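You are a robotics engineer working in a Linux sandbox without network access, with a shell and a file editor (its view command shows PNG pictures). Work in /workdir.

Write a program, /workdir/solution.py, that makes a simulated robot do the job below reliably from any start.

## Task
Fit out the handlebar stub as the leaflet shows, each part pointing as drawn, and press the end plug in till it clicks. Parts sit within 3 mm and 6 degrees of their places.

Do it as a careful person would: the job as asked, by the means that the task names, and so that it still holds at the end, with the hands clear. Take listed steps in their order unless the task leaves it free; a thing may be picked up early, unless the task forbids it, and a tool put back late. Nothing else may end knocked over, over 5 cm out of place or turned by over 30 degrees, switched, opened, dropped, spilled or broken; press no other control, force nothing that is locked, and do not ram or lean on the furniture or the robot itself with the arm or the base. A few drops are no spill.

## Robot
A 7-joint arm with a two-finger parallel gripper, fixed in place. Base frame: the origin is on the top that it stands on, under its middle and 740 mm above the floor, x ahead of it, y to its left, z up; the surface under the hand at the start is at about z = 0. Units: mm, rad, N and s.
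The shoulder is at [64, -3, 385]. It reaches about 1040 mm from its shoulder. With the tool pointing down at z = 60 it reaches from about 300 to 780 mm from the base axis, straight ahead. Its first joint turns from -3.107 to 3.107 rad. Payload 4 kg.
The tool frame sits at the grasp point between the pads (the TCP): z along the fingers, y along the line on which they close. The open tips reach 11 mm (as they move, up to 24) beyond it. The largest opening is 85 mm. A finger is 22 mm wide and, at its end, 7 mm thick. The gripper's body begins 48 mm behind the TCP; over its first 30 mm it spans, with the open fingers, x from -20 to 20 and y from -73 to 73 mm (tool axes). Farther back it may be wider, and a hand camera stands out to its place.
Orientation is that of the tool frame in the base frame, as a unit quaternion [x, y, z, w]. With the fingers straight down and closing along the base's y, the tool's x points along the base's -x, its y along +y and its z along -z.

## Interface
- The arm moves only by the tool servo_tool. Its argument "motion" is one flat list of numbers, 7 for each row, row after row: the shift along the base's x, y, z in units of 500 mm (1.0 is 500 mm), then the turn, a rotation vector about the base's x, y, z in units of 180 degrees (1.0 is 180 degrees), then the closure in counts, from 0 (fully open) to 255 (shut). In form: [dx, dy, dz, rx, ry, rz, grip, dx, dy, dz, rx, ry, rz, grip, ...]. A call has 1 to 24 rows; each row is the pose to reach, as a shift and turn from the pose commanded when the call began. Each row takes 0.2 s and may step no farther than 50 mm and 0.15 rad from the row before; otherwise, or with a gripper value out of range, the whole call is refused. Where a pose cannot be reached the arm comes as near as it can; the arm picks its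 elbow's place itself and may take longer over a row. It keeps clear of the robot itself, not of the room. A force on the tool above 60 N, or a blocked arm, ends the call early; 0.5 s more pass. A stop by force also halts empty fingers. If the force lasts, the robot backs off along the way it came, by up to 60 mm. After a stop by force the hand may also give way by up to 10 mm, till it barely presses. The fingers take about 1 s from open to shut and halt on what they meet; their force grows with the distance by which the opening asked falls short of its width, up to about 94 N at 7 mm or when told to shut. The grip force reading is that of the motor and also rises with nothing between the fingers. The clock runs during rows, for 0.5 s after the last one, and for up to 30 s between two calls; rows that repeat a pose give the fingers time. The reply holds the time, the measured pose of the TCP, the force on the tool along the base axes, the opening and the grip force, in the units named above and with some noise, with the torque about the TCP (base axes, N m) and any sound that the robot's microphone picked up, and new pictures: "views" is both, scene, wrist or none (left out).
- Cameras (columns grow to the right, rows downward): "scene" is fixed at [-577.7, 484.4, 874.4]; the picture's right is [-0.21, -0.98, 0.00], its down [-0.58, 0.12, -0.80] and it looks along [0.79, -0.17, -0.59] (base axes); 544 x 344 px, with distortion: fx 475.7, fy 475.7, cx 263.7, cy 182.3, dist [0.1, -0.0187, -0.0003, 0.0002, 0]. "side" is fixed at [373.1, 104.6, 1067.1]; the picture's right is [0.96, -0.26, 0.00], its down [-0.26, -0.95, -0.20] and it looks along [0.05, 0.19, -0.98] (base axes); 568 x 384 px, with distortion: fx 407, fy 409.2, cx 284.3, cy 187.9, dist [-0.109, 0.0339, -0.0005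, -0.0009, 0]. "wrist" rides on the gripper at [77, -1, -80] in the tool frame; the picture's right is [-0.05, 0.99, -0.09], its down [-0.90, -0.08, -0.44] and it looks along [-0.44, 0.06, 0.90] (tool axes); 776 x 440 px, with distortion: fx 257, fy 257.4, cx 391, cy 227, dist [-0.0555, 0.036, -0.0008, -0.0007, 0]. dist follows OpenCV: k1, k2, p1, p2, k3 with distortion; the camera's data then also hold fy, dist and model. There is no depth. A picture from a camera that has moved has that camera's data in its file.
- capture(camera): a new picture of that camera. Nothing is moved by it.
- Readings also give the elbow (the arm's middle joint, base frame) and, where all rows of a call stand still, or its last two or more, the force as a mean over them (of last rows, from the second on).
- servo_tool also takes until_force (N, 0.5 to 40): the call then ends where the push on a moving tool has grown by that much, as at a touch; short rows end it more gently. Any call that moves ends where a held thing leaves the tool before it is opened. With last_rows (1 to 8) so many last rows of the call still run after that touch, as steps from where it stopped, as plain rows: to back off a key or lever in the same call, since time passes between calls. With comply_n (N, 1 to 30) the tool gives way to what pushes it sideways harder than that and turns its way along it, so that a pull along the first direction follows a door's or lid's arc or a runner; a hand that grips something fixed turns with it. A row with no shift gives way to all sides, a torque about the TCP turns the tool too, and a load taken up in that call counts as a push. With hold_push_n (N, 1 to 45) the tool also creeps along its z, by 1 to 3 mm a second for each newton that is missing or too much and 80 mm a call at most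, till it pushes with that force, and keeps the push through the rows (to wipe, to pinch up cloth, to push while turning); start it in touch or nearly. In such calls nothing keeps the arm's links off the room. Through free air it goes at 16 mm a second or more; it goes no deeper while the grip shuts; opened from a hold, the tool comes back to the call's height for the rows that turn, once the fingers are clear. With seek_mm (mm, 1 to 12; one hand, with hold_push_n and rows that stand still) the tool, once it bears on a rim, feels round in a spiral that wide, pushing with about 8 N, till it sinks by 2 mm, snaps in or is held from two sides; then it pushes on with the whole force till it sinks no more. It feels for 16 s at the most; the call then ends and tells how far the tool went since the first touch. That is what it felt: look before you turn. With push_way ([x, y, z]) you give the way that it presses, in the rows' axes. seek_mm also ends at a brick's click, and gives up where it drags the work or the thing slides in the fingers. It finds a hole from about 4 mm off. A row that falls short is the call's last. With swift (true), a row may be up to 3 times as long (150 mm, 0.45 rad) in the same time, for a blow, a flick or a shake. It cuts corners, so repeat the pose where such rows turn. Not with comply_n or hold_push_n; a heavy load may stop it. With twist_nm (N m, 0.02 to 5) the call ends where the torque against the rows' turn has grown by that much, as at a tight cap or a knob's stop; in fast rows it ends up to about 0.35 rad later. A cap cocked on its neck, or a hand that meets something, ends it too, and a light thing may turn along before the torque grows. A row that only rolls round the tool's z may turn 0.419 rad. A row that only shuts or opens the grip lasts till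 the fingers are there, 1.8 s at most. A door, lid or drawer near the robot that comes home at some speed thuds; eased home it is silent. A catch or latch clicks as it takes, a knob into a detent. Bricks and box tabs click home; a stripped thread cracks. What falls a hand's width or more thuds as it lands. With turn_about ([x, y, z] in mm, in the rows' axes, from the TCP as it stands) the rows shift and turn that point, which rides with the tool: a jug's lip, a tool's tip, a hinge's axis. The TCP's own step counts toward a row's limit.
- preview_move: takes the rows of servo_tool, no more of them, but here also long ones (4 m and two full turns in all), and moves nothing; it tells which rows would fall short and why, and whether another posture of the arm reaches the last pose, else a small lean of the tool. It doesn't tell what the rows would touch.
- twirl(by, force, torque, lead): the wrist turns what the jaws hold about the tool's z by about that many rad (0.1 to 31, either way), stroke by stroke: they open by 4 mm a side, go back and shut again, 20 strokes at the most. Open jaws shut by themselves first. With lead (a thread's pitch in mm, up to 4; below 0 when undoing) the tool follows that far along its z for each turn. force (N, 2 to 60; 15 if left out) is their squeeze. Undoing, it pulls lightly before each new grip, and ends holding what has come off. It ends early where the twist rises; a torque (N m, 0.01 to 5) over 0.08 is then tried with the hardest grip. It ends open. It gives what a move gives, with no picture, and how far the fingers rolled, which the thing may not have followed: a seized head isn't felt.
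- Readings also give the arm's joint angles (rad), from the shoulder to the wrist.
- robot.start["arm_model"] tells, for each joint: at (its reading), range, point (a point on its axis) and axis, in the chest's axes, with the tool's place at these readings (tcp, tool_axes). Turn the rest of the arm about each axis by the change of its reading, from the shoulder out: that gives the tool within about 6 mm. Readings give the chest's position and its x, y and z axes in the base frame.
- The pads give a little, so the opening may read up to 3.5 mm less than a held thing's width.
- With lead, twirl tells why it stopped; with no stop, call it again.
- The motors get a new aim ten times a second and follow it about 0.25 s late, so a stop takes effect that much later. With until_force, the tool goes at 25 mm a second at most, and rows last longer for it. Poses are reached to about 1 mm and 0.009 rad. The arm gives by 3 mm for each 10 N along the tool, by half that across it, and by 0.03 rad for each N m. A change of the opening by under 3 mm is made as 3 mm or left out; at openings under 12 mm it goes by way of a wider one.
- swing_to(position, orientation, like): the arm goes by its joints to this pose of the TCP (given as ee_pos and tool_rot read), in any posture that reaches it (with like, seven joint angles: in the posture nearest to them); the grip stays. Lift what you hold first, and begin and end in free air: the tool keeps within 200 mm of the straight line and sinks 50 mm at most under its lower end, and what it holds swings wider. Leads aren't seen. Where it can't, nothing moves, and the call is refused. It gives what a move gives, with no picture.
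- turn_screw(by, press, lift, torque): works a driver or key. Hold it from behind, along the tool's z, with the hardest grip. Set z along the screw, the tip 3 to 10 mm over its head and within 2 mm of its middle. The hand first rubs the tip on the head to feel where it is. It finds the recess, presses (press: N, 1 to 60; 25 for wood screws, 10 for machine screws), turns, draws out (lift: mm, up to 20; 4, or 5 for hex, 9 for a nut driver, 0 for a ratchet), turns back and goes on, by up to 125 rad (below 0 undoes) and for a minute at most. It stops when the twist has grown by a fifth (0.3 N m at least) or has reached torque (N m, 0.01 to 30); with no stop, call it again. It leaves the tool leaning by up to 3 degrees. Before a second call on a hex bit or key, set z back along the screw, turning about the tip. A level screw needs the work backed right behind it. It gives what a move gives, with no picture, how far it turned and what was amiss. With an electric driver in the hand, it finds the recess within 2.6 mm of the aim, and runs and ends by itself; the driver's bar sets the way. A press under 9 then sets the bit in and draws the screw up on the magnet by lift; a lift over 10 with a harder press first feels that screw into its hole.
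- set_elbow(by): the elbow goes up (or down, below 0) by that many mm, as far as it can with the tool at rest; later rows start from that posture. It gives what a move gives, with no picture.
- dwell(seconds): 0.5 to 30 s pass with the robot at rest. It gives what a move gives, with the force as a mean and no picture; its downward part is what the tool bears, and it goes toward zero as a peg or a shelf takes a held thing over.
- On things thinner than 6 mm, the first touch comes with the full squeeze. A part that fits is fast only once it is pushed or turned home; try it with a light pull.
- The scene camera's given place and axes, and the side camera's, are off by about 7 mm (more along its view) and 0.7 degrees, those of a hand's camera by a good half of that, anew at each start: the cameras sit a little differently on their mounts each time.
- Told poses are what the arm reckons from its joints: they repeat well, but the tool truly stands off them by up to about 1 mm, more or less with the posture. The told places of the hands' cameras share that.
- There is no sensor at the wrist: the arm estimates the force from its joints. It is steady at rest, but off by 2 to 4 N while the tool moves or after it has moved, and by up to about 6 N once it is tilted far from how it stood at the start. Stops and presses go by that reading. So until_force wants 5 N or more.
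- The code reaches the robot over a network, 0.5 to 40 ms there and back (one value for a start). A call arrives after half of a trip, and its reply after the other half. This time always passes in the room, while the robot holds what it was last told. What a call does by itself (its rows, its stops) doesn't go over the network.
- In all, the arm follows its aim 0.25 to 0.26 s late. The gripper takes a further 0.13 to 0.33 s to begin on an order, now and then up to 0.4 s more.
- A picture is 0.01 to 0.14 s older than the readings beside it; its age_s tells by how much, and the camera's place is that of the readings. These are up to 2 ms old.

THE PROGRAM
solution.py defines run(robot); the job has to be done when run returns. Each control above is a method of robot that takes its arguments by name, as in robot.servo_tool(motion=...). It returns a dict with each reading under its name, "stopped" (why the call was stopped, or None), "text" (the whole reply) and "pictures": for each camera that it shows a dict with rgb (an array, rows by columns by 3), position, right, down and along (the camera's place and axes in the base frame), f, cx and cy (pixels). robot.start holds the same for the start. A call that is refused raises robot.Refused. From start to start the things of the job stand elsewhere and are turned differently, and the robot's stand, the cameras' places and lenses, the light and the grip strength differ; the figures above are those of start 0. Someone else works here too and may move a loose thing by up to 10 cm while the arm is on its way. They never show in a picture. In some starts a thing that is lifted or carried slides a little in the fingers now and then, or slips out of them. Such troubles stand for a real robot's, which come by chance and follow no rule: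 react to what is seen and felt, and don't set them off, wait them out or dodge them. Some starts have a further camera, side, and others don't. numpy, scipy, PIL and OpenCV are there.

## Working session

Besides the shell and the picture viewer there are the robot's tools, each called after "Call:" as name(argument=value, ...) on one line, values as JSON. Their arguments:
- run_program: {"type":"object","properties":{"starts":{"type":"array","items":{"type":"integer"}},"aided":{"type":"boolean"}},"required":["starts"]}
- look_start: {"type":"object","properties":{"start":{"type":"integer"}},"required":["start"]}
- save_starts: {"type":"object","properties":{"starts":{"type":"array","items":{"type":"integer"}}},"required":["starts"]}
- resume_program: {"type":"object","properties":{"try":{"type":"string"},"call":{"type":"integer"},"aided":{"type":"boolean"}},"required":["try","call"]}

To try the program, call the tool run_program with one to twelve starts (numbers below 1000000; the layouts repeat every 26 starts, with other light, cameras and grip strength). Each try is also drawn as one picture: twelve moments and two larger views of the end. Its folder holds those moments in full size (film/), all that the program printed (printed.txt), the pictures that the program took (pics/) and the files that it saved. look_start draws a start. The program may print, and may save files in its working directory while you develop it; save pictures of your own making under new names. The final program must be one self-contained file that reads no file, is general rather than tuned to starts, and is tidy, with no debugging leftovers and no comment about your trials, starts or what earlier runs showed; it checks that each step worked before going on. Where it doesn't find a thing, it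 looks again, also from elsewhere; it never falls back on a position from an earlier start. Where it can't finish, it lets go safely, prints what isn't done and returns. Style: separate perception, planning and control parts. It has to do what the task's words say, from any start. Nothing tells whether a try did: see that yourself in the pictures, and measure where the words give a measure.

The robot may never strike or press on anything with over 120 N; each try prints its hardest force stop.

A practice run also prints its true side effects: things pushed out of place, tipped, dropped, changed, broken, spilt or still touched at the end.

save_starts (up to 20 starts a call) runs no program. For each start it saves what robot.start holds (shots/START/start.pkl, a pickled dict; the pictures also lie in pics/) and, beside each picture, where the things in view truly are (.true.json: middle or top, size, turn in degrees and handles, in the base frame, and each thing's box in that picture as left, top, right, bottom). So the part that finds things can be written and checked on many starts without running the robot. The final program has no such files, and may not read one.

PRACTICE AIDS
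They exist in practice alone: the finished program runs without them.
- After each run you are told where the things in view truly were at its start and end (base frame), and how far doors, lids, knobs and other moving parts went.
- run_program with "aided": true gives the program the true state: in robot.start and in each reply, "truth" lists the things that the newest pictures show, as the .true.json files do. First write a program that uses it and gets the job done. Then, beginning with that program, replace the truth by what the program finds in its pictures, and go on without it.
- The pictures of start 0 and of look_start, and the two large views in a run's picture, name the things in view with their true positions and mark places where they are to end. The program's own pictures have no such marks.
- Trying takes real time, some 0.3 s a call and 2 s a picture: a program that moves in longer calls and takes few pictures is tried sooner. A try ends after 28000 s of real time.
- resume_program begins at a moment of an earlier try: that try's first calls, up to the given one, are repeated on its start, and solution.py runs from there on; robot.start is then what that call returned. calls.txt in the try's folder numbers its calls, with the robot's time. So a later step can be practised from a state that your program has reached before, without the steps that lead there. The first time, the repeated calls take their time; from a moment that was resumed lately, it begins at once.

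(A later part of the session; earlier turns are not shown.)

```bash
cd /workdir && cat build.sh && wc -l src/*.py && cat src/a_geometry.py src/b_models.py
```

```text
#!/bin/bash
cd /workdir; cat src/[a-z]_*.py > dev/sol.py
  394 src/a_geometry.py
  204 src/b_models.py
  231 src/c_vision.py
  141 src/d_find.py
   46 src/e_relief.py
  112 src/f_scene.py
  342 src/h_plan.py
   31 src/m_control.py
 1501 total
"""Fits out the handlebar stub: shifter, brake lever, bell, lock ring, grip,
lock ring, bar end and end plug, each pointing as the leaflet draws it.

Sections: geometry, models, perception, planning, control, the job.
Lengths are in mm and angles in rad, in the robot's base frame.
"""
from dataclasses import dataclass, field, replace
from functools import cached_property, lru_cache

import cv2
import numpy as np
from scipy import ndimage
from scipy.spatial.transform import Rotation

# =============================================================================
# Geometry
# =============================================================================

X, Y, Z = np.eye(3)
DEG = np.pi / 180


def unit(v):
    v = np.asarray(v, float)
    return v / np.maximum(np.linalg.norm(v, axis=-1, keepdims=True), 1e-12)


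def wrap(angle):
    return (angle + np.pi) % (2 * np.pi) - np.pi


def turn(vector):
    """Rotation matrix of a rotation vector."""
    return cv2.Rodrigues(np.asarray(vector, float))[0]


def turn_vector(matrix):
    return Rotation.from_matrix(matrix).as_rotvec()


def turn_onto(a, b):
    """The shortest rotation that takes direction a to direction b."""
    axis = np.cross(a, b)
    angle = np.arctan2(np.linalg.norm(axis), np.dot(a, b))
    if np.linalg.norm(axis) < 1e-9:
        axis = np.cross(a, X if abs(a[0]) < 0.7 else Y)
    return turn(unit(axis) * angle)


def angle_between(a, b):
    return np.arccos(np.clip(unit(a) @ unit(b), -1, 1))


def bearing(v):
    return np.arctan2(v[1], v[0])


def heading(angle):
    return np.array([np.cos(angle), np.sin(angle), 0.0])


def lattice(*axes):
    """All combinations of the given coordinates, as an array of points."""
    return np.stack(np.meshgrid(*axes, indexing="ij"), -1)


class Pose:
    """A rigid placement: rotation R and position p."""

    def __init__(self, R=None, p=(0, 0, 0)):
        self.R = np.eye(3) if R is None else np.asarray(R, float)
        self.p = np.asarray(p, float)

    def __matmul__(self, other):
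        return Pose(self.R @ other.R, self.R @ other.p + self.p)

    def __call__(self, points):
        return np.asarray(points) @ self.R.T + self.p

    def local(self, points):
        return (np.asarray(points) - self.p) @ self.R

    def inverse(self):
        return Pose(self.R.T, -self.p @ self.R)

    def shifted(self, by):
        return Pose(self.R, self.p + by)

    def turned(self, rotation, about):
        return Pose(rotation @ self.R, rotation @ (self.p - about) + about)

    def gap(self, other):
        """Shift and rotation vector that lead from this pose to the other."""
        return other.p - self.p, turn_vector(other.R @ self.R.T)

    def toward(self, other, share):
        shift, spin = self.gap(other)
        return Pose(turn(spin * share) @ self.R, self.p + shift * share)


def slab_span(start, step, low, high):
    """Range of t in which start + t * step lies between low and high."""
    step = np.where(np.abs(step) < 1e-9, 1e-9, step)
    a, b = (low - start) / step, (high - start) / step
    return np.minimum(a, b), np.maximum(a, b)


def ball_span(start, step, radius):
    """Range of t in which start + t * step lies within radius of the origin."""
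    a = np.maximum((step * step).sum(-1), 1e-12)
    middle = -(start * step).sum(-1) / a
    square = middle ** 2 - ((start * start).sum(-1) - radius ** 2) / a
    half = np.sqrt(np.maximum(square, 0))
    return middle - half, middle + half


def ball_round(points):
    centre = (points.min(0) + points.max(0)) / 2
    return centre, np.linalg.norm(points - centre, axis=1).max()


def passes_near(points, eye, centre, radius):
    """Whether the line from the eye through each point comes so near to the centre."""
    rays, aim = points - eye, centre - eye
    return (rays @ aim) ** 2 > (aim @ aim - radius ** 2) * np.einsum("ij,ij->i", rays, rays)


def line_samples(a, b, pitch):
    """Points along a line, each with the line's direction."""
    a, b = np.asarray(a, float), np.asarray(b, float)
    count = max(1, round(np.linalg.norm(b - a) / pitch))
    shares = (np.arange(count)[:, None] + 0.5) / count
    return np.hstack([a + shares * (b - a), np.tile(unit(b - a), (count, 1))])


def circle_samples(radius, height, pitch):
    """Points of a circle round z, each with the circle's direction there."""
    angles = np.linspace(0, 2 * np.pi, max(8, round(2 * np.pi * radius / pitch)), False)
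    c, s, zero = np.cos(angles), np.sin(angles), 0 * angles
    return np.stack([radius * c, radius * s, zero + height, -s, c, zero], 1)


def corner_distance(excess):
    """Signed distance from a solid, given the excess over each of its bounds."""
    outside = np.sqrt(sum(np.maximum(e, 0) ** 2 for e in excess))
    return outside + np.minimum(np.maximum.reduce(excess), 0)


class Solid:
    """A simple solid. The kinds below work in the solid's own frame."""

    frame = Pose()

    def distance(self, points):
        return self.own_distance(self.frame.local(points))

    def hides(self, points, eye, swell):
        """Whether the solid, swollen by so much, lies between each point and the eye."""
        centre, radius = self.ball
        hidden = passes_near(points, eye, centre, radius + 2 * abs(swell))
        if hidden.any():
            start = self.frame.local(points[hidden])
            spans = self.own_spans(start, self.frame.local(eye) - start, swell)
            hidden[hidden] = np.any([np.maximum(a, 0) < np.minimum(b, 1) for a, b in spans], 0)
        return hidden

    def edges(self, eye, pitch):
        """Points and directions of the edges and the outline, seen from the eye."""
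        samples = np.vstack(self.own_edges(self.frame.local(eye), pitch))
        return self.frame(samples[:, :3]), samples[:, 3:] @ self.frame.R.T

    @cached_property
    def corners(self):
        """Points whose convex hull is that of the solid."""
        return self.frame(self.own_corners())

    @cached_property
    def ball(self):
        return ball_round(self.corners)


class Box(Solid):
    def __init__(self, colour, xs, ys, zs, frame=Pose()):
        bounds = np.array([xs, ys, zs], float)
        self.colour = colour
        self.half = np.abs(bounds[:, 1] - bounds[:, 0]) / 2
        self.frame = frame @ Pose(p=bounds.mean(1))

    def own_corners(self):
        return lattice(*[(-h, h) for h in self.half]).reshape(-1, 3)

    def own_distance(self, q):
        return corner_distance([np.abs(q[..., i]) - self.half[i] for i in range(3)])

    def own_spans(self, start, step, swell):
        a, b = slab_span(start, step, -self.half - swell, self.half + swell)
        return [(a.max(-1), b.min(-1))]

    def own_edges(self, eye, pitch):
        return [self.wire_frame(pitch)]

    @lru_cache(256)
    def wire_frame(self, pitch):
        c = self.own_corners()
        return np.vstack([line_samples(c[i], c[i | bit], pitch)
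                          for i in range(8) for bit in (1, 2, 4) if not i & bit])


class Rod(Solid):
    """A cylinder from a to b, hollow if it has a bore. Rims are its sharp ends."""

    def __init__(self, colour, a, b, radius, bore=0.0, rims=(0, 1)):
        along = np.subtract(b, a, dtype=float)
        self.colour, self.radius, self.bore, self.rims = colour, radius, bore, rims
        self.length = np.linalg.norm(along)
        self.frame = Pose(turn_onto(Z, unit(along)), a)

    def own_corners(self):
        return np.vstack([circle_samples(self.radius, z, self.radius * np.pi / 12)
                          for z in (0, self.length)])[:, :3]

    def own_distance(self, q):
        r = np.hypot(q[..., 0], q[..., 1])
        across = np.maximum(r - self.radius, self.bore - r) if self.bore else r - self.radius
        return corner_distance([across, np.abs(q[..., 2] - self.length / 2) - self.length / 2])

    def own_spans(self, start, step, swell):
        a, b = slab_span(start[:, 2], step[:, 2], -swell, self.length + swell)
        c, d = ball_span(start[:, :2], step[:, :2], self.radius + swell)
        a, b = np.maximum(a, c), np.minimum(b, d)
        if not self.bore:
            return [(a, b)]
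        c, d = ball_span(start[:, :2], step[:, :2], self.bore - swell)
        return [(a, np.minimum(b, c)), (np.maximum(a, d), b)]

    def own_edges(self, eye, pitch):
        found = [circle_samples(r, end * self.length, pitch)
                 for end in self.rims for r in (self.radius, self.bore) if r]
        spread = np.arccos(self.radius / max(np.hypot(eye[0], eye[1]), self.radius))
        for side in (-spread, spread):
            foot = self.radius * heading(bearing(eye) + side)
            found.append(line_samples(foot, foot + self.length * Z, pitch))
        return found


class Dome(Solid):
    """Half of a ball that caps a rod at a, stretched so that it ends at b."""

    def __init__(self, colour, a, b, radius):
        along = np.subtract(b, a, dtype=float)
        self.colour, self.radius = colour, radius
        self.axes = np.array([radius, radius, np.linalg.norm(along)])
        self.frame = Pose(turn_onto(Z, unit(along)), a)

    def own_corners(self):
        return np.vstack([circle_samples(np.cos(a), np.sin(a), np.pi / 12)
                          for a in np.linspace(0, 1.5, 7)])[:, :3] * self.axes

    def own_distance(self, q):
        round_side = (np.linalg.norm(q / self.axes, axis=-1) - 1) * self.axes.min()
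        return np.maximum(round_side, -q[..., 2])

    def own_spans(self, start, step, swell):
        a, b = slab_span(start[:, 2], step[:, 2], -swell, self.axes[2] + swell)
        c, d = ball_span(start / self.axes, step / self.axes, 1 + swell / self.radius)
        return [(np.maximum(a, c), np.minimum(b, d))]

    def own_edges(self, eye, pitch):
        eye = eye / self.axes
        near = min(1 / np.linalg.norm(eye), 0.99)
        limb = circle_samples(np.sqrt(1 - near ** 2), near, pitch / self.radius)
        limb = (limb.reshape(-1, 3) @ turn_onto(Z, unit(eye)).T * self.axes).reshape(-1, 6)
        return [limb[limb[:, 2] > 0]]


class Shape:
    """A union of solids, with the outlines of any marks printed on it."""

    def __init__(self, *solids, marks=()):
        self.solids, self.marks = solids, marks

    def distance(self, points):
        return np.minimum.reduce([s.distance(points) for s in self.solids])

    def hides(self, points, eye, swell):
        return np.any([s.hides(points, eye, swell) for s in self.solids], 0)

    def edges(self, eye, pitch):
        """The edges that the shape itself leaves in sight of the eye."""
        found = [s.edges(eye, pitch) for s in self.solids]
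        for mark in self.marks:
            found += [np.hsplit(line_samples(a, b, pitch), 2)
                      for a, b in zip(mark, mark[1:] + mark[:1])]
        points, directions = (np.vstack(column) for column in zip(*found))
        seen = ~self.hides(points, eye, -0.25)
        return points[seen], directions[seen]

    @cached_property
    def corners(self):
        return np.vstack([s.corners for s in self.solids])

    def grid(self, pitch, margin):
        low, high = self.corners.min(0) - margin, self.corners.max(0) + margin
        counts = np.ceil((high - low) / pitch).astype(int) + 1
        return lattice(*map(np.linspace, low, high, counts))

    @cached_property
    def distance_table(self):
        points = self.grid(np.prod(np.ptp(self.corners, axis=0) + 60) ** (1 / 3) / 50, 30)
        return points[0, 0, 0], points[-1, -1, -1], np.float32(self.distance(points))

    def gap(self, points):
        """The distance of the nearest of many points, as far as it is under 30 mm."""
        low, high, table = self.distance_table
        points = points[np.all((points > low) & (points < high), 1)]
        index = (points - low) / (high - low) * (np.array(table.shape) - 1)
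        return ndimage.map_coordinates(table, index.T, order=1).min(initial=30)

    @cached_property
    def filling(self):
        """Evenly spread points inside."""
        points = self.grid(1.5, -0.75)
        return points[self.distance(points) < 0]

    @cached_property
    def middle(self):
        return self.filling.mean(0)

    def normals(self, points):
        return unit(np.stack([self.distance(points + 0.05 * e) - self.distance(points - 0.05 * e)
                              for e in (X, Y, Z)], 1))

    @lru_cache(256)
    def skin(self, pitch):
        """Points on the surface, about a pitch apart."""
        points = self.grid(pitch, pitch / 4)
        depth = self.distance(points)
        shell = (depth > -0.3 * pitch) & (depth < 0.7 * pitch)
        return points[shell] - depth[shell, None] * self.normals(points[shell])

    @cached_property
    def paint(self):
        """For each colour, points and normals of the surface that has it."""
        points = self.skin(3.5)
        nearest = np.argmin([s.distance(points) for s in self.solids], 0)
        colours = np.array([self.solids[i].colour for i in nearest], object)
        for mark in np.float32(self.marks):
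            colours[[abs(z - mark[0, 2]) < 1 and cv2.pointPolygonTest(mark[:, :2].copy(), (x, y), False) > 0
                     for x, y, z in points]] = "white"
        return {c: (points[colours == c], self.normals(points[colours == c]))
                for c in sorted(set(colours))}


@dataclass(frozen=True, eq=False)
class Body:
    """A shape at a place and in a size."""

    shape: Shape
    pose: Pose
    scale: float = 1.0

    def at(self, pose):
        return replace(self, pose=pose)

    def point(self, own):
        return self.pose(np.asarray(own) * self.scale)

    def own(self, points):
        return self.pose.local(points) / self.scale

    def distance(self, points):
        return self.shape.distance(self.own(points)) * self.scale

    def hides(self, points, eye):
        return self.shape.hides(self.own(points), self.own(eye), 0.8)

    def distance_moved(self, other):
        return np.linalg.norm(self.corners - other.corners, axis=1).max()

    @cached_property
    def skin(self):
        return self.point(self.shape.skin(4 if np.ptp(self.shape.corners) < 300 else 12))

    @property
    def middle(self):
        return self.point(self.shape.middle)

    @property
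    def corners(self):
        return self.point(self.shape.corners)

    @property
    def axis(self):
        return self.pose.R[:, 2]


# =============================================================================
# Models of the parts, the stub and the hand
# =============================================================================

BORE = 11.45
TUBE_RADIUS = 11.1
TUBE_TOP = 204.0
COLLAR_TOP = 22.0

# Logarithms of red over green and blue over green against white paper, and of the
# brightness against the top: the usual values, then their spreads.
COLOURS = {
    "teal": ((-0.15, 0.0, -0.3), (0.07, 0.08, 0.35)),
    "steel": ((0.02, 0.0, 0.0), (0.07, 0.1, 0.6)),
    "grey": ((-0.01, 0.02, -0.27), (0.05, 0.08, 0.3)),
    "white": ((-0.01, -0.01, 0.35), (0.05, 0.07, 0.25)),
    "black": ((0.06, -0.04, -1.3), (0.12, 0.18, 0.45)),
    "yellow": ((0.13, -0.85, 0.12), (0.1, 0.3, 0.3)),
    "brass": ((0.26, -0.75, -0.3), (0.13, 0.3, 0.45)),
    "orange": ((0.52, -0.6, -0.1), (0.18, 0.35, 0.4)),
    "blue": ((-0.25, 0.68, -0.2), (0.25, 0.26, 0.5)),
}


def sleeve(colour, radius, height):
    """A bored round body, as its chamfered edges show it."""
    return Rod(colour, (0, 0, 0.4), (0, 0, height - 0.4), radius, BORE)


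def mark(height, *corners):
    return [(x, y, height) for x, y in corners]


STUB = Shape(
    Box("teal", (-44.8, 44.8), (-34.8, 34.8), (0.3, 7.5)),
    Rod("teal", (0, 0, 7.5), (0, 0, COLLAR_TOP - 0.5), 17),
    Rod("steel", (0, 0, COLLAR_TOP), (0, 0, 186), TUBE_RADIUS, rims=(0,)),
    Rod("steel", (0, 0, 185), (0, 0, TUBE_TOP), TUBE_RADIUS, 9.2, rims=(1,)),
    marks=[mark(8, (21.6, -5.1), (31, -5.1), (31, -12.3), (44.5, 0), (31, 12.3),
                (31, 5.1), (21.6, 5.1))])


@dataclass(frozen=True)
class Pinch:
    """A place for the pads on an upright part. Their lowest corner goes a depth below
    the centre. Yaws are the sides on which the hand's camera may be, and lean is the
    best lean toward that side (degrees)."""

    centre: tuple
    width: float
    depth: float
    yaws: tuple = tuple(range(0, 360, 15))
    lean: float = 0
    cost: float = 0.0


@dataclass(frozen=True, eq=False)
class Kind:
    """A kind of part. Its frame has z along the bore and, once it is fitted as the
    leaflet draws it, x along the arrow on the stub's foot. A round one is the same at
    any turn about z, a reversible one when turned over about x. Fallen lists the
    directions that may point up when it lies on another face."""

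    name: str
    height: float
    shape: Shape
    pinches: tuple
    fallen: tuple
    round: bool = False
    reversible: bool = False
    soft: bool = False

    @property
    def rests(self):
        """The turns in which it can lie on a level top, the upright one first."""
        return [turn_onto(unit(up), Z) for up in (Z, *self.fallen)]


BLADE = [(50.1, 0, 14.5), (45.2, 0, 35.4), (46.1, 0, 60.1), (53.1, 0, 90.6), (60.1, 0, 102.6)]

SHIFTER = Kind(
    "gear shifter", 14,
    Shape(sleeve("grey", 15.6, 14),
          Box("grey", (-48.6, -14.6), (-15.1, 15.1), (0.8, 13.5)),
          Box("yellow", (-71.4, -48.6), (-11.7, -5.2), (2.9, 13.1)),
          marks=[mark(14, (-44.4, -6.1), (-22, -6.1), (-22, 6.1), (-44.4, 6.1))]),
    pinches=(Pinch((-34, 0, 7), 31, 5.5, (180,)), Pinch((-30, 0, 7), 31, 5.5, (0,)),
             Pinch((0, 0, 7), 31.2, 5.5, (-20, 0, 20), cost=0.5)),
    fallen=(-Z, Y, -Y))
LEVER = Kind(
    "brake lever", 16,
    Shape(sleeve("steel", 15.7, 16),
          Box("steel", (-22.7, -15), (-5.6, 5.6), (2.4, 13.4)),
          Box("steel", (15, 58), (-6.4, 6.4), (0.8, 15.2)),
          *[Rod("black", a, b, 5, rims=()) for a, b in zip(BLADE[:3], BLADE[1:4])],
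          Rod("black", BLADE[3], BLADE[4], 5, rims=(1,))),
    pinches=(Pinch((53, 0, 90), 10, 12, (180,), lean=-10),
             Pinch((53, 0, 90), 10, 12, (0,), cost=0.8)),
    fallen=((-0.16, 1, 0), (-0.16, -1, 0)))
BELL = Kind(
    "bell", 12,
    Shape(sleeve("black", 15, 12),
          Box("black", (-5.8, 5.8), (-22.1, -14), (0.6, 4)),
          Box("black", (-5.8, 5.8), (-22.1, -19), (4, 25.4)),
          Rod("brass", (0, -22.1, 21.4), (0, -27.8, 21.4), 17.6, rims=(0,)),
          Dome("brass", (0, -27.3, 21.4), (0, -40.8, 21.4), 17.6)),
    pinches=(Pinch((0, 0, 6), 30, 4.5, tuple(range(45, 136, 15))),
             Pinch((0, -25, 21.4), 35.2, 10, (90, 270), cost=0.8)),
    fallen=((0, 0.41, 0.91), (0, -0.59, -0.81), (1, -0.1, 0), (-1, -0.1, 0)))
RING = Kind(
    "lock ring", 10, Shape(sleeve("orange", 16, 10)),
    pinches=(Pinch((0, 0, 5), 32, 3.5),), fallen=(X,), round=True, reversible=True)
GRIP = Kind(
    "rubber grip", 96, Shape(sleeve("black", 15.5, 96)),
    pinches=(Pinch((0, 0, 84), 31, 10),), fallen=(X,), round=True, reversible=True, soft=True)
BAR_END = Kind(
    "bar end", 24,
    Shape(sleeve("blue", 16.5, 24),
          Box("blue", (-23, -15.5), (-5.7, 5.7), (6.2, 17.8)),
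          Rod("blue", (13, 0, 12), (114.1, 0, 12), 11.1, rims=(1,))),
    pinches=(Pinch((0, 0, 12), 33, 9, (160, 180, 200)),
             Pinch((0, 0, 12), 33, 9, (-20, 0, 20), cost=0.3),
             Pinch((40, 0, 12), 22.2, 9, (0, 180), cost=0.6)),
    fallen=((-0.05, 1, 0),), reversible=True)
PLUG = Kind(
    "end plug", 9,
    Shape(Rod("white", (0, 0, 0.3), (0, 0, 7.8), 14),
          Rod("white", (0, 0, -14), (0, 0, 0.3), 8.3, rims=(0,))),
    pinches=(Pinch((0, 0, 4), 28, 5),), fallen=(-Z, (0.93, 0, 0.37), X), round=True)

LEAFLET_ORDER = (SHIFTER, LEVER, BELL, RING, GRIP, RING, BAR_END, PLUG)

ROBOT_STAND = Body(Shape(Box("black", (-130, 135), (-145, 230), (0, 115)),
                         Rod("black", (-55, 170, 100), (-55, 170, 700), 45),
                         Rod("white", (60, 0, 100), (60, 0, 440), 75)), Pose())

OPENINGS, COUNTS = (0, 13.1, 31.1, 52.4, 69.5, 85.2), (255, 215, 160, 100, 50, 0)
PAD_WIDTH, PAD_LENGTH = 22, 37.5
OPEN_PAD_EDGES = np.vstack([
    line_samples(*np.multiply(line, (1, side, 1)), pitch) for side in (-1, 1) for *line, pitch in [
        ((-11, 42.6, -22), (-11, 42.6, 6), 1), ((-6, 42.6, 11), (6, 42.6, 11), 1),
        ((9.6, 44, 9.6), (9.6, 48.5, 9.6), 0.3), ((11, 44, -26.5), (11, 49, -26.5), 0.5),
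        ((9, 42.6, -26.5), (-9, 42.6, -26.5), 2)]])


def finger_reach(opening):
    """How far the finger tips stand beyond the TCP: they swing on links."""
    return 24 - 57.15 + np.sqrt(57.15 ** 2 - (opening / 2 - 6.2) ** 2)


def link(a, b, width, thickness):
    """A bar of a finger's linkage between two (y, z) places of the tool frame."""
    a, b = np.array([0, *a]), np.array([0, *b])
    slant = turn(X * np.arctan2(a[1] - b[1], b[2] - a[2]))
    return Box("black", (-width / 2, width / 2), (-thickness / 2, thickness / 2),
               (-4, np.linalg.norm(b - a) + 4), Pose(slant, a))


def finger_solids(opening):
    tip, y = finger_reach(opening), opening / 2
    knee = np.interp(opening, (13, 85), (56, 63)), np.interp(opening, (13, 85), (-63, -84))
    solids = []
    for side in (-1, 1):
        solids += [
            Box("black", (-11, 11), (side * y, side * (y + 7)), (tip - PAD_LENGTH, tip)),
            Box("black", (-7.5, 7.5), (side * (y + 6), side * (y + 13)), (tip - 42, tip - 4.5)),
            link((side * (y + 7.5), tip - 45), (side * (y + 24), tip - 48), 27, 13),
            link((side * (y + 7), tip - 45), (side * 12.7, -76), 37, 12),
            link((side * (y + 25), tip - 48), (side * knee[0], knee[1]), 39, 12),
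            link((side * 30, -84), (side * knee[0], knee[1]), 20, 20)]
    return solids


def wrist_solids(camera):
    """What the hand has behind its fingers, given the camera's pose in the tool frame."""
    return [Box("black", (-16, 16), (-24, 24), (-70, -48)),
            Box("black", (-18, 18), (-42, 42), (-100, -66)),
            Rod("black", (0, 0, -97), (0, 0, -250), 39),
            Rod("white", (0, 0, -245), (0, 0, -350), 52),
            Box("black", (-55, -33), (-18, 18), (-116, -79)),
            Box("white", (30, 77), (-47, 47), (-162, -136)),
            Box("black", (-13, 13), (-13, 13), (-27, -1), camera),
            Rod("black", (35, 0, -117), camera((0, 0, -18)), 7)]


class Hand:
    """The gripper with its camera, in the tool frame."""

    def __init__(self, camera):
        self.wrist = Shape(*wrist_solids(camera))

    @lru_cache(64)
    def pieces(self, opening):
        """Pads, links and wrist, each with the distance that it keeps from things."""
        fingers = finger_solids(opening)
        pads = fingers[0], fingers[len(fingers) // 2]
        return ((Shape(*pads), 1), (Shape(*[s for s in fingers if s not in pads]), 3),
                (self.wrist, 6))

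    def in_sight(self, tool, opening):
        """What the camera sees of the hand."""
        return Body(Shape(*finger_solids(opening), *self.wrist.solids[:3]), tool)
```

```bash
cd /workdir && cat src/c_vision.py
```

```text
# =============================================================================
# Perception: pictures, and fitting shapes to their edges
# =============================================================================

def sample(image, pixels):
    """The image's values at an array of (column, row) positions."""
    flat_list = np.ascontiguousarray(pixels, np.float32).reshape(-1, 2)
    count = len(flat_list)
    padded = np.zeros((count // 1024 + 1, 1024, 2), np.float32)
    padded.reshape(-1, 2)[:count] = flat_list
    values = cv2.remap(image, padded, None, cv2.INTER_LINEAR, borderMode=cv2.BORDER_REPLICATE)
    return values.reshape(-1, *image.shape[2:])[:count].reshape(pixels.shape[:-1] + image.shape[2:])


class Mount:
    """How far a camera truly sits from its told place, along and round its own axes."""

    def __init__(self):
        self.error = np.zeros(6)

    @property
    def pose(self):
        return Pose(turn(self.error[3:]), self.error[:3])


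class View:
    """A picture with its camera's data, and the hand as it stood in it."""

    def __init__(self, picture, mount, hand=None):
        self.rgb = np.ascontiguousarray(picture["rgb"], np.uint8)
        axes = np.transpose([picture["right"], picture["down"], picture["along"]])
        self.told = Pose(Rotation.from_matrix(axes).as_matrix(), picture["position"])
        self.focus = np.array([picture["f"], picture.get("fy", picture["f"])])
        self.centre = np.array([picture["cx"], picture["cy"]])
        self.lens = np.array(picture.get("dist", np.zeros(5)), float)
        self.mount, self.hand = mount, hand

    @property
    def pose(self):
        return self.told @ self.mount.pose

    def project(self, points):
        q = self.pose.local(points)
        depth = np.maximum(q[..., 2], 1.0)
        x, y = q[..., 0] / depth, q[..., 1] / depth
        k1, k2, p1, p2, k3 = self.lens
        r = np.minimum(x * x + y * y, 8.0)
        gain = np.maximum(1 + r * (k1 + r * (k2 + r * k3)), 0.7)
        skew = np.where(r < 8.0, 2 * (p1 * y + p2 * x), 0)
        bent = np.stack([x * (gain + skew) + p2 * r, y * (gain + skew) + p1 * r], -1)
        return bent * self.focus + self.centre

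    def contains(self, pixels, margin=2):
        rows, columns = self.rgb.shape[:2]
        return ((pixels[..., 0] > margin) & (pixels[..., 0] < columns - 1 - margin)
                & (pixels[..., 1] > margin) & (pixels[..., 1] < rows - 1 - margin))

    def shows(self, points, screens=()):
        """Which points lie in the picture, hidden by neither the hand nor a screen."""
        seen = self.contains(self.project(points), 4)
        for screen in [self.hand, *screens]:
            seen[seen] = ~screen.hides(points[seen], self.pose.p)
        return seen

    def mask(self, bodies):
        """The pixels that the hand and the bodies cover."""
        covered = np.zeros(self.rgb.shape[:2], np.uint8)
        for body in [self.hand, *bodies]:
            for solid in body.shape.solids:
                corners = np.clip(self.project(body.point(solid.corners)), -9000, 9000)
                cv2.fillConvexPoly(covered, cv2.convexHull(np.int32(corners)), 1)
        return cv2.dilate(covered, np.ones((5, 5)), borderValue=1) > 0

    @cached_property
    def tone(self):
        return cv2.GaussianBlur(self.rgb.astype(np.float32), (0, 0), 0.6)

    @cached_property
    def grain(self):
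        """The usual change of tone from pixel to pixel where there is no edge."""
        return float(np.median(np.linalg.norm(np.diff(self.tone[::4], axis=1), axis=2)))


@dataclass
class Outline:
    """The edges of a body that one view shows, to be matched with the picture."""

    view: View
    points: np.ndarray
    directions: np.ndarray

    def trace(self, body):
        """The edge points in the room and the picture, their normals and weights."""
        world = body.point(self.points)
        pixels = self.view.project(world)
        along = self.view.project(body.point(self.points + 0.1 * self.directions)) - pixels
        weights = np.minimum(np.linalg.norm(along, axis=1) * 10, 1)
        return world, pixels, unit(along)[:, ::-1] * (1, -1), weights

    def edges_near(self, pixels, normals, reach):
        """Offsets along the normals, and how surely the picture has an edge at each."""
        steps = np.arange(-np.ceil(reach) - 1, np.ceil(reach) + 1.1, 0.5)
        line = pixels[:, None] + steps[:, None] * normals[:, None]
        aside = normals[:, None, ::-1] * (1, -1)
        left, middle, right = (sample(self.view.tone, line + k * aside) for k in (-1, 0, 1))
        mean = (left + middle + right) / 3
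        across = np.linalg.norm(mean[:, 2:] - mean[:, :-2], axis=2)
        along = np.linalg.norm(right - left, axis=2)[:, 2:-2] / 2
        before, here, after = across[:, :-2], across[:, 1:-1], across[:, 2:]
        peak = (here > before) & (here >= after)
        fine = 0.25 * (after - before) / np.maximum(2 * here - before - after, 1e-9)
        floor = 1.8 * self.view.grain + 0.5 + 0.03 * mean[:, 2:-2].mean(2)
        sure = (here ** 2 / (here ** 2 + 2 * along ** 2 + floor ** 2)) ** 2
        return steps[2:-2] + fine * peak, sure * peak

    def match(self, body, blur):
        """Points, their pull in px per mm of shift, the offsets found and weights."""
        world, pixels, normals, weights = self.trace(body)
        pull = np.stack([((self.view.project(world + 0.1 * e) - pixels) * normals).sum(1)
                         for e in (X, Y, Z)], 1) * 10
        offsets, sure = self.edges_near(pixels, normals, 2.5 * blur)
        votes = sure * np.exp(-0.5 * (offsets / blur) ** 2)
        total = votes.sum(1) + 1e-9
        return world, pull, (votes * offsets).sum(1) / total, weights * total / (total + 0.2)

    def support(self, body):
        """How much of the outline lies on edges of the picture, and how much there is."""
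        _, pixels, normals, weights = self.trace(body)
        offsets, sure = self.edges_near(pixels, normals, 2.5)
        return (sure * np.exp(-0.5 * offsets ** 2)).max(1) @ weights, weights.sum()


def outlines_of(body, views, screens):
    found = []
    for view in views:
        pixel = np.linalg.norm(body.middle - view.pose.p) / view.focus[0]
        points, directions = body.shape.edges(body.own(view.pose.p), 1.5 if pixel < 0.9 else 2.5)
        seen = view.shows(body.point(points), screens)
        if seen.sum() > 12:
            found.append(Outline(view, points[seen], directions[seen]))
    return found


def pad_outline(view):
    return Outline(view, *np.hsplit(OPEN_PAD_EDGES, 2))


def support(body, views, screens=()):
    """The share of the body's outline that the pictures bear out."""
    sums = np.sum([(0, 5)] + [o.support(body) for o in outlines_of(body, views, screens)], 0)
    return sums[0] / sums[1]


class LeastSquares:
    """Weighted equations for unknowns that are expected within a leeway of some values."""

    def __init__(self, leeway, expected):
        self.normal = np.diag(2 / np.maximum(leeway, 1e-6) ** 2)
        self.slope = self.normal @ expected

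    def add(self, effect, offsets, weights, unknowns=np.arange(6)):
        self.normal[np.ix_(unknowns, unknowns)] += effect.T @ (effect * weights[:, None])
        self.slope[unknowns] += effect.T @ (offsets * weights)

    def solve(self):
        return np.linalg.solve(self.normal, self.slope)


def refine(body, views, leeway, blurs, screens=(), frame=None):
    """Moves the body onto the edges in the pictures. The leeway tells how far it may
    be off along and round the axes of the frame, the blurs (px) how far edges attract."""
    frame = frame or Pose(p=body.middle)
    first, change = body.pose, np.zeros(6)
    for blur in blurs:
        outlines = outlines_of(body, views, screens)
        for _ in range(3):
            equations = LeastSquares(leeway, -change)
            for outline in outlines:
                world, pull, *found = outline.match(body, blur)
                twist = np.cross(world - frame(change[:3]), pull)
                equations.add(np.hstack([pull @ frame.R, twist @ frame.R]), *found)
            change += equations.solve()
            shift, spin = change.reshape(2, 3) @ frame.R.T
            body = body.at(first.turned(turn(spin), frame.p).shifted(shift))
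    return body


def camera_effect(view, world, pull):
    """How matched points move in the picture as the camera shifts and turns on its mount."""
    return np.hstack([-pull @ view.pose.R, np.cross(view.pose.p - world, pull) @ view.pose.R])


def calibrate(bodies, views, blurs):
    """Fits the camera's mount to the open fingers and to bodies that stand on one top,
    and with it the bodies' places and their common size."""
    mount, count = views[0].mount, 3 * len(bodies) + 8
    leeway = np.array([10, 10, 0.2] * len(bodies) + [10, 0.1, 4, 4, 5] + [0.3 * DEG] * 3)
    for blur in blurs:
        outlines = [outlines_of(b, views, [o for o in bodies if o is not b]) for b in bodies]
        for _ in range(3):
            equations = LeastSquares(leeway, np.r_[np.zeros(count - 6), -mount.error])
            for view in views:
                world, pull, *found = pad_outline(view).match(view.hand, blur)
                equations.add(camera_effect(view, world, pull), *found, np.r_[-6:0])
            for i, body in enumerate(bodies):
                for outline in outlines[i]:
                    world, pull, *found = outline.match(body, blur)
                    lever = world - body.pose.p
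                    effect = np.column_stack([
                        pull[:, :2], np.cross(lever, pull)[:, 2], pull[:, 2], (lever * pull).sum(1),
                        camera_effect(outline.view, world, pull)])
                    equations.add(effect, *found, np.r_[3 * i:3 * i + 3, -8:0])
            step = equations.solve()
            rise, growth = step[-8:-6]
            bodies = [Body(b.shape, Pose(turn(Z * yaw) @ b.pose.R, b.pose.p + (x, y, rise)),
                           b.scale * (1 + growth))
                      for b, (x, y, yaw) in zip(bodies, step[:-8].reshape(-1, 3))]
            mount.error += step[-6:]
    return bodies


def calibrate_on_fingers(views):
    """A first fit of the camera's mount, which may be far off along its view."""
    mount, tries = views[0].mount, []
    for along in (-15, 0, 15):
        mount.error = np.array([0, 0, along, 0, 0, 0], float)
        calibrate([], views, (9, 6, 4, 2.5, 1.5, 1))
        tries.append((sum(pad_outline(v).support(v.hand)[0] for v in views), mount.error))
    mount.error = max(tries, key=lambda result: result[0])[1]
```

```bash
cd /workdir && cat src/d_find.py src/e_relief.py src/f_scene.py
```

```text
# =============================================================================
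# Perception: finding things by their colours
# =============================================================================

def spot_stub_feet(views):
    """Places where a teal plate stands out from a warmer top, the likeliest first."""
    pitch = 6.0
    span = np.arange(-840, 841, pitch)
    places = lattice(span, span, [3.0])[:, :, 0]
    offsets = lattice(*[np.arange(-15, 16) * pitch] * 2)
    radius = np.linalg.norm(offsets, axis=2)
    sector = np.floor(np.arctan2(offsets[..., 1], offsets[..., 0]) / (np.pi / 3)) % 6
    masks = [radius < 38] + [(radius > 64) & (radius < 90) & (sector == k) for k in range(6)]
    total, count = 0, 0.3
    for view in views:
        pixels = view.project(places)
        red, green, blue = np.moveaxis(np.log(sample(view.tone, pixels) + 8), 2, 0)
        teal = np.clip(green - red - 2 * np.maximum(blue - green - 0.2, 0), -0.3, 0.4)
        means = [cv2.filter2D(teal, -1, (m / m.sum()).astype(np.float32)) for m in masks]
        seen = view.contains(pixels, 8)
        total += seen * np.tanh(np.maximum(means[0] - np.sort(means[1:], 0)[-2], 0) / 0.2)
        count += seen
    score = total / count * (np.abs(np.linalg.norm(places, axis=2) - 540) < 280)
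    peaks = (score == ndimage.maximum_filter(score, 25)) & (score > 0.12)
    return places[peaks][np.argsort(-score[peaks])]


def tints(tone):
    logs = np.log(tone + 8)
    return np.stack([logs[..., 0] - logs[..., 1], logs[..., 2] - logs[..., 1], logs.max(-1)], -1)


class Palette:
    """How the hand's camera sees the top and white paper, and so all other colours."""

    def __init__(self, views, stub_foot):
        around = stub_foot + np.vstack([circle_samples(r, 0, 5)[:, :3] for r in (75, 100, 125)])
        self.top = np.median(np.vstack([tints(sample(v.tone, v.project(around[v.shows(around)])))
                                        for v in views]), 0)
        others = np.vstack([tints(v.tone[::4, ::4]).reshape(-1, 3) for v in views])
        others = others[(np.linalg.norm((others - self.top)[:, :2], axis=1) > 0.1)
                        & (others[:, 2] < np.log(250))]
        self.white = np.median(others[others[:, 2] > np.percentile(others[:, 2], 75)], 0)

    @lru_cache(12)
    def read(self, view):
        """Each pixel's colour in the terms of COLOURS, and how surely it is the bare top."""
        colour = tints(view.tone)
        unlike = cv2.GaussianBlur(colour - self.top, (0, 0), 0.8)[..., :2] / np.float32((0.07, 0.1))
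        bare = 1 / (1 + (unlike ** 2).sum(2) ** 3)
        weight = bare * (colour[..., 2] > self.top[2] - 0.9)
        light, amount = (cv2.blur(cv2.blur(layer, (61, 61)), (61, 61))
                         for layer in (weight * colour[..., 2], weight))
        colour[..., :2] -= self.white[:2]
        colour[..., 2] = np.maximum(colour[..., 2] - (light + 0.01 * self.top[2]) / (amount + 0.01), -1.5)
        return colour, bare / (1 + ((colour[..., 2] + 0.13) / 0.45) ** 8)

    def bulk(self, view, width):
        """The pixels of things that are wider than this in every way."""
        radius = width / 2 * view.focus[0] / max(view.pose.p[2], 100)
        covered = np.uint8(cv2.blur(self.read(view)[1], (9, 9)) < 0.7)
        depth = cv2.distanceTransform(covered, cv2.DIST_L2, 5)
        return cv2.distanceTransform(np.uint8(depth < radius), cv2.DIST_L2, 5) < radius + 2

    @lru_cache(40)
    def evidence(self, view, name):
        """Per pixel: 1 where it has the named colour, -1 where it is the bare top."""
        colour, bare = self.read(view)
        usual, spread = np.float32(COLOURS[name])
        likeness = np.minimum(2 * np.exp(-0.5 * (((colour - usual) / spread) ** 2).sum(2)), 1)
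        return (1 - bare) * (1.3 * likeness - 0.3) - bare * (0.3 if name == "steel" else 1)


class Search:
    """Looks for one shape in some views, beside bodies that are known. If it stands
    alone on the top, bulky things are left out of the pictures."""

    def __init__(self, shape, scale, views, palette, known=(), alone=True):
        self.shape, self.scale, self.views, self.known = shape, scale, views, known
        width = np.ptp(shape.corners, axis=0).min() + 40
        self.open = [np.float32(~(view.mask(known) | (alone and palette.bulk(view, width))))
                     for view in views]
        self.evidence = [{name: palette.evidence(view, name) * unmasked for name in shape.paint}
                         for view, unmasked in zip(views, self.open)]

    def seeds(self, places, allowed, count):
        """Those of a grid of places round which the shape's colours gather most."""
        seen = sum(sample(o, v.project(places)) for v, o in zip(self.views, self.open))
        pitch, score = places[1, 0, 0] - places[0, 0, 0], allowed * 1.0
        for name in self.shape.paint:
            total = sum(sample(e[name], v.project(places)) for v, e in zip(self.views, self.evidence))
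            score *= 0.01 + ndimage.gaussian_filter(np.maximum(total / (seen + len(self.views) / 2), 0), 12 / pitch)
        peaks = (score == ndimage.maximum_filter(score, round(40 / pitch))) & allowed
        return places[peaks][np.argsort(-score[peaks])[:count]]

    def weigh(self, turns, middles):
        """The colours' evidence for each place of the middle and each turn, and its bound."""
        total, bound, centre = 0, 0, middles.mean(0)
        for view, evidence, unmasked in zip(self.views, self.evidence, self.open):
            shifts = np.float32(view.project(middles) - view.project(centre))
            for name, (points, normals) in self.shape.paint.items():
                facing = np.maximum(unit(view.pose.p - centre) @ turns @ normals.T, 0)
                used = facing.max(0) > 0.15
                arms = (points[used] - self.shape.middle) * self.scale
                pixels = np.float32(view.project(centre + arms @ turns.transpose(0, 2, 1)))
                found = sample(evidence[name], pixels + shifts[:, None, None])
                total += np.einsum("ptk,tk->pt", found, np.float32(facing[:, used]))
                bound += (sample(unmasked, pixels) * facing[:, used]).sum(1)
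        return total, bound

    def guesses(self, seeds, level, rests, yaws):
        """Bodies that lie on the top near the seeds, the best in colour first."""
        found = []
        for rest in rests:
            turns = np.array([turn(Z * yaw) @ rest for yaw in yaws])
            height = level + 0.3 + ((self.shape.middle - self.shape.corners) @ rest[2]).max() * self.scale
            for x, y, _ in seeds:
                span = np.arange(-24, 25, 4)
                middles = lattice(x + span, y + span, [height]).reshape(-1, 3)
                total, _ = self.weigh(turns, middles)
                best = total.max(0)
                for k in np.flatnonzero(best >= ndimage.maximum_filter(best, 7, mode="wrap")):
                    origin = middles[total[:, k].argmax()] - turns[k] @ self.shape.middle * self.scale
                    found.append((best[k], Body(self.shape, Pose(turns[k], origin), self.scale)))
        found.sort(key=lambda guess: -guess[0])
        return [body for total, body in found if total > 0.5 * abs(found[0][0])]

    def colour_share(self, body):
        total, bound = self.weigh(body.pose.R[None], body.middle[None])
        return total.item() / (bound.item() + 3)

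    def merit(self, body):
        """How well colours and edges bear the body out, from 0 to 1."""
        return np.sqrt(max(self.colour_share(body), 0) * support(body, self.views, self.known))

    def best(self, bodies, least):
        """The body of the highest merit, or None if that is too low."""
        merits = [self.merit(body) for body in bodies]
        return bodies[np.argmax(merits)] if max(merits, default=0) > least else None


class Relief:
    """A height map round the stub. Room is free where the bare top was seen through it."""

    PITCH, LAYER, SLOPE = 6, 10, 3

    def __init__(self, stub_foot):
        span = np.arange(-540, 541, self.PITCH)
        self.cells = lattice(span, span, np.arange(0, 300, self.LAYER)) + stub_foot
        self.places = self.cells[:, :, 0]
        self.free = np.zeros(self.cells.shape[:3], bool)
        self.nearby = np.linalg.norm(self.places - stub_foot, axis=2) < 430

    def carve(self, view, palette):
        bare = ndimage.binary_opening((palette.read(view)[1] > 0.5) & ~view.mask([]), iterations=2)
        patches = ndimage.label(bare)[0]
        bare &= np.bincount(patches.ravel())[patches] > 2500
        unknown = ~self.free[:, :, 0]
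        self.free[unknown] |= sample(np.float32(bare), view.project(self.cells[unknown])) > 0.9

    def index(self, points):
        steps = np.rint((points[..., :2] - self.places[0, 0, :2]) / self.PITCH).astype(int)
        return tuple(np.moveaxis(np.clip(steps, 0, len(self.places) - 1), -1, 0))

    def depth_in(self, region):
        return ndimage.distance_transform_edt(region, self.PITCH)

    @property
    def top(self):
        """Where the top is, with the small things that stand on it."""
        return self.depth_in(self.depth_in(~self.free[:, :, 0]) < 75) > 75

    def heights(self, bodies):
        """How high all but the given bodies may rise. Large things nearby slope away
        like the leaflet; farther off they may be walls."""
        clear = ndimage.minimum_filter1d(self.free, 5, origin=-2, mode="nearest")
        heights = np.where(clear.any(2), clear.argmax(2) * self.LAYER, 600.0) * ~self.free[:, :, 0]
        ramp = 12 + self.SLOPE * self.depth_in(~self.top)
        heights = np.where(~self.top & self.nearby, np.minimum(heights, ramp), heights)
        others = np.ones(heights.shape, bool)
        for body in bodies:
            others[self.index(body.skin)] = False
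        heights[self.depth_in(others) < 13] = 0
        heights *= ndimage.binary_opening(heights > 0, np.ones((4, 4)))
        return np.where(heights > 0, heights + self.places[0, 0, 2], -np.inf)


# =============================================================================
# Perception: the scene
# =============================================================================

ALL_YAWS = np.arange(0, 360, 15) * DEG


def find_stub(views, near):
    """The stub as the hand's camera shows it round a place, or None."""
    calibrate_on_fingers(views)
    found = []
    for foot in [near, *spot_stub_feet(views)[:4]]:
        if np.linalg.norm(foot - near) < 350 and any(v.shows(foot[None])[0] for v in views):
            search = Search(STUB, 1.0, views, Palette(views, foot))
            for guess in search.guesses([foot], 0, [np.eye(3)], ALL_YAWS)[:2]:
                stub = refine(guess, views, (10, 10, 5, 0, 0, 0.2), (5, 3, 2, 1.5))
                found.append((search.merit(stub), stub))
    merit, stub = max(found, key=lambda result: result[0], default=(0, None))
    return stub if merit > 0.25 else None


@dataclass(eq=False)
class Part:
    """One of the leaflet's parts. It has no body while its place isn't known."""

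    kind: Kind
    body: Body = None
    fitted: bool = False


class Scene:
    """The stub, the parts and the room round them."""

    def __init__(self, stub, views):
        calibrate_on_fingers(views)
        self.palette = Palette(views, stub.pose.p)
        search = Search(STUB, 1.0, views[::2], self.palette)
        guesses = search.guesses([stub.middle], 0, [np.eye(3)], ALL_YAWS)
        self.stub, = calibrate((guesses or [stub])[:1], views, (5, 3, 2, 1.5, 1))
        self.relief = Relief(self.stub.pose.p)
        self.parts = [Part(kind) for kind in LEAFLET_ORDER]
        self.find_missing(views)
        found = [p for p in self.parts if p.body and p.body.axis[2] > 0.999]
        self.stub, *bodies = calibrate([self.stub] + [p.body for p in found], views, (1.5, 1, 0.7))
        for part, body in zip(found, bodies):
            part.body = body

    @property
    def level(self):
        return self.stub.pose.p[2]

    @property
    def tube_top(self):
        return self.stub.point(TUBE_TOP * Z)

    @property
    def missing(self):
        return [part for part in self.parts if part.body is None]

    def bodies(self, but=None):
        return [self.stub] + [p.body for p in self.parts if p.body and p is not but]

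    def seat(self, part):
        """The part's body as the leaflet draws it."""
        height = COLLAR_TOP + sum(p.kind.height for p in self.parts[:self.parts.index(part)])
        return Body(part.kind.shape, Pose(self.stub.pose.R, self.stub.point(height * Z)),
                    self.stub.scale)

    def search_for(self, part, views, alone=True):
        return Search(part.kind.shape, self.stub.scale, views, self.palette, self.bodies(part), alone)

    def locate(self, part, views, allowed):
        """The part's body on the allowed stretch of the top, or None."""
        kind, search = part.kind, self.search_for(part, views)
        seeds = search.seeds(self.relief.places + 8 * Z, allowed, 6)

        def candidates(rests, yaws, leeway):
            return [refine(guess, views, leeway, (4, 2.5, 1.5, 1), search.known)
                    for guess in search.guesses(seeds, self.level, rests, yaws)[:3 + len(rests)]]

        upright = candidates(kind.rests[:1], [0] if kind.round else ALL_YAWS, (5, 5, 0, 0, 0, 0.2))
        return search.best(upright, 0.42) or search.best(
            upright + candidates(kind.rests[1:], ALL_YAWS, (5, 5, 0.3, 0.05, 0.05, 0.2)), 0.33)

    def find_missing(self, views):
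        for view in views:
            self.relief.carve(view, self.palette)
        plainest_last = BAR_END, RING, GRIP, SHIFTER, BELL, PLUG, LEVER
        for part in sorted(self.missing, key=lambda p: plainest_last.index(p.kind)):
            part.body = self.locate(part, views, self.relief.top)

    def watch(self, view):
        """Forgets the loose parts in whose place the view shows the bare top."""
        self.relief.carve(view, self.palette)
        for part in self.parts:
            if part.body and not part.fitted:
                inside = part.body.point(part.kind.shape.filling[::7])
                seen = view.shows(inside, self.bodies(part))
                bare = sample(self.palette.read(view)[1], view.project(inside[seen]))
                if seen.mean() > 0.5 and bare.mean() > 0.6:
                    part.body = None

    def sharpen(self, part, view, leeway):
        """Fits a part anew near its known place. Tells whether it is there."""
        search = self.search_for(part, [view], alone=False)
        frame = Pose(p=part.body.pose.p if part.fitted else part.body.middle)
        body = search.best([refine(part.body, [view], leeway, blurs, search.known, frame)
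                            for blurs in ((1.5, 1, 0.8), (6, 4, 2.5, 1.5, 1, 0.8))], 0.3)
        part.body = body or part.body
        return body is not None
```

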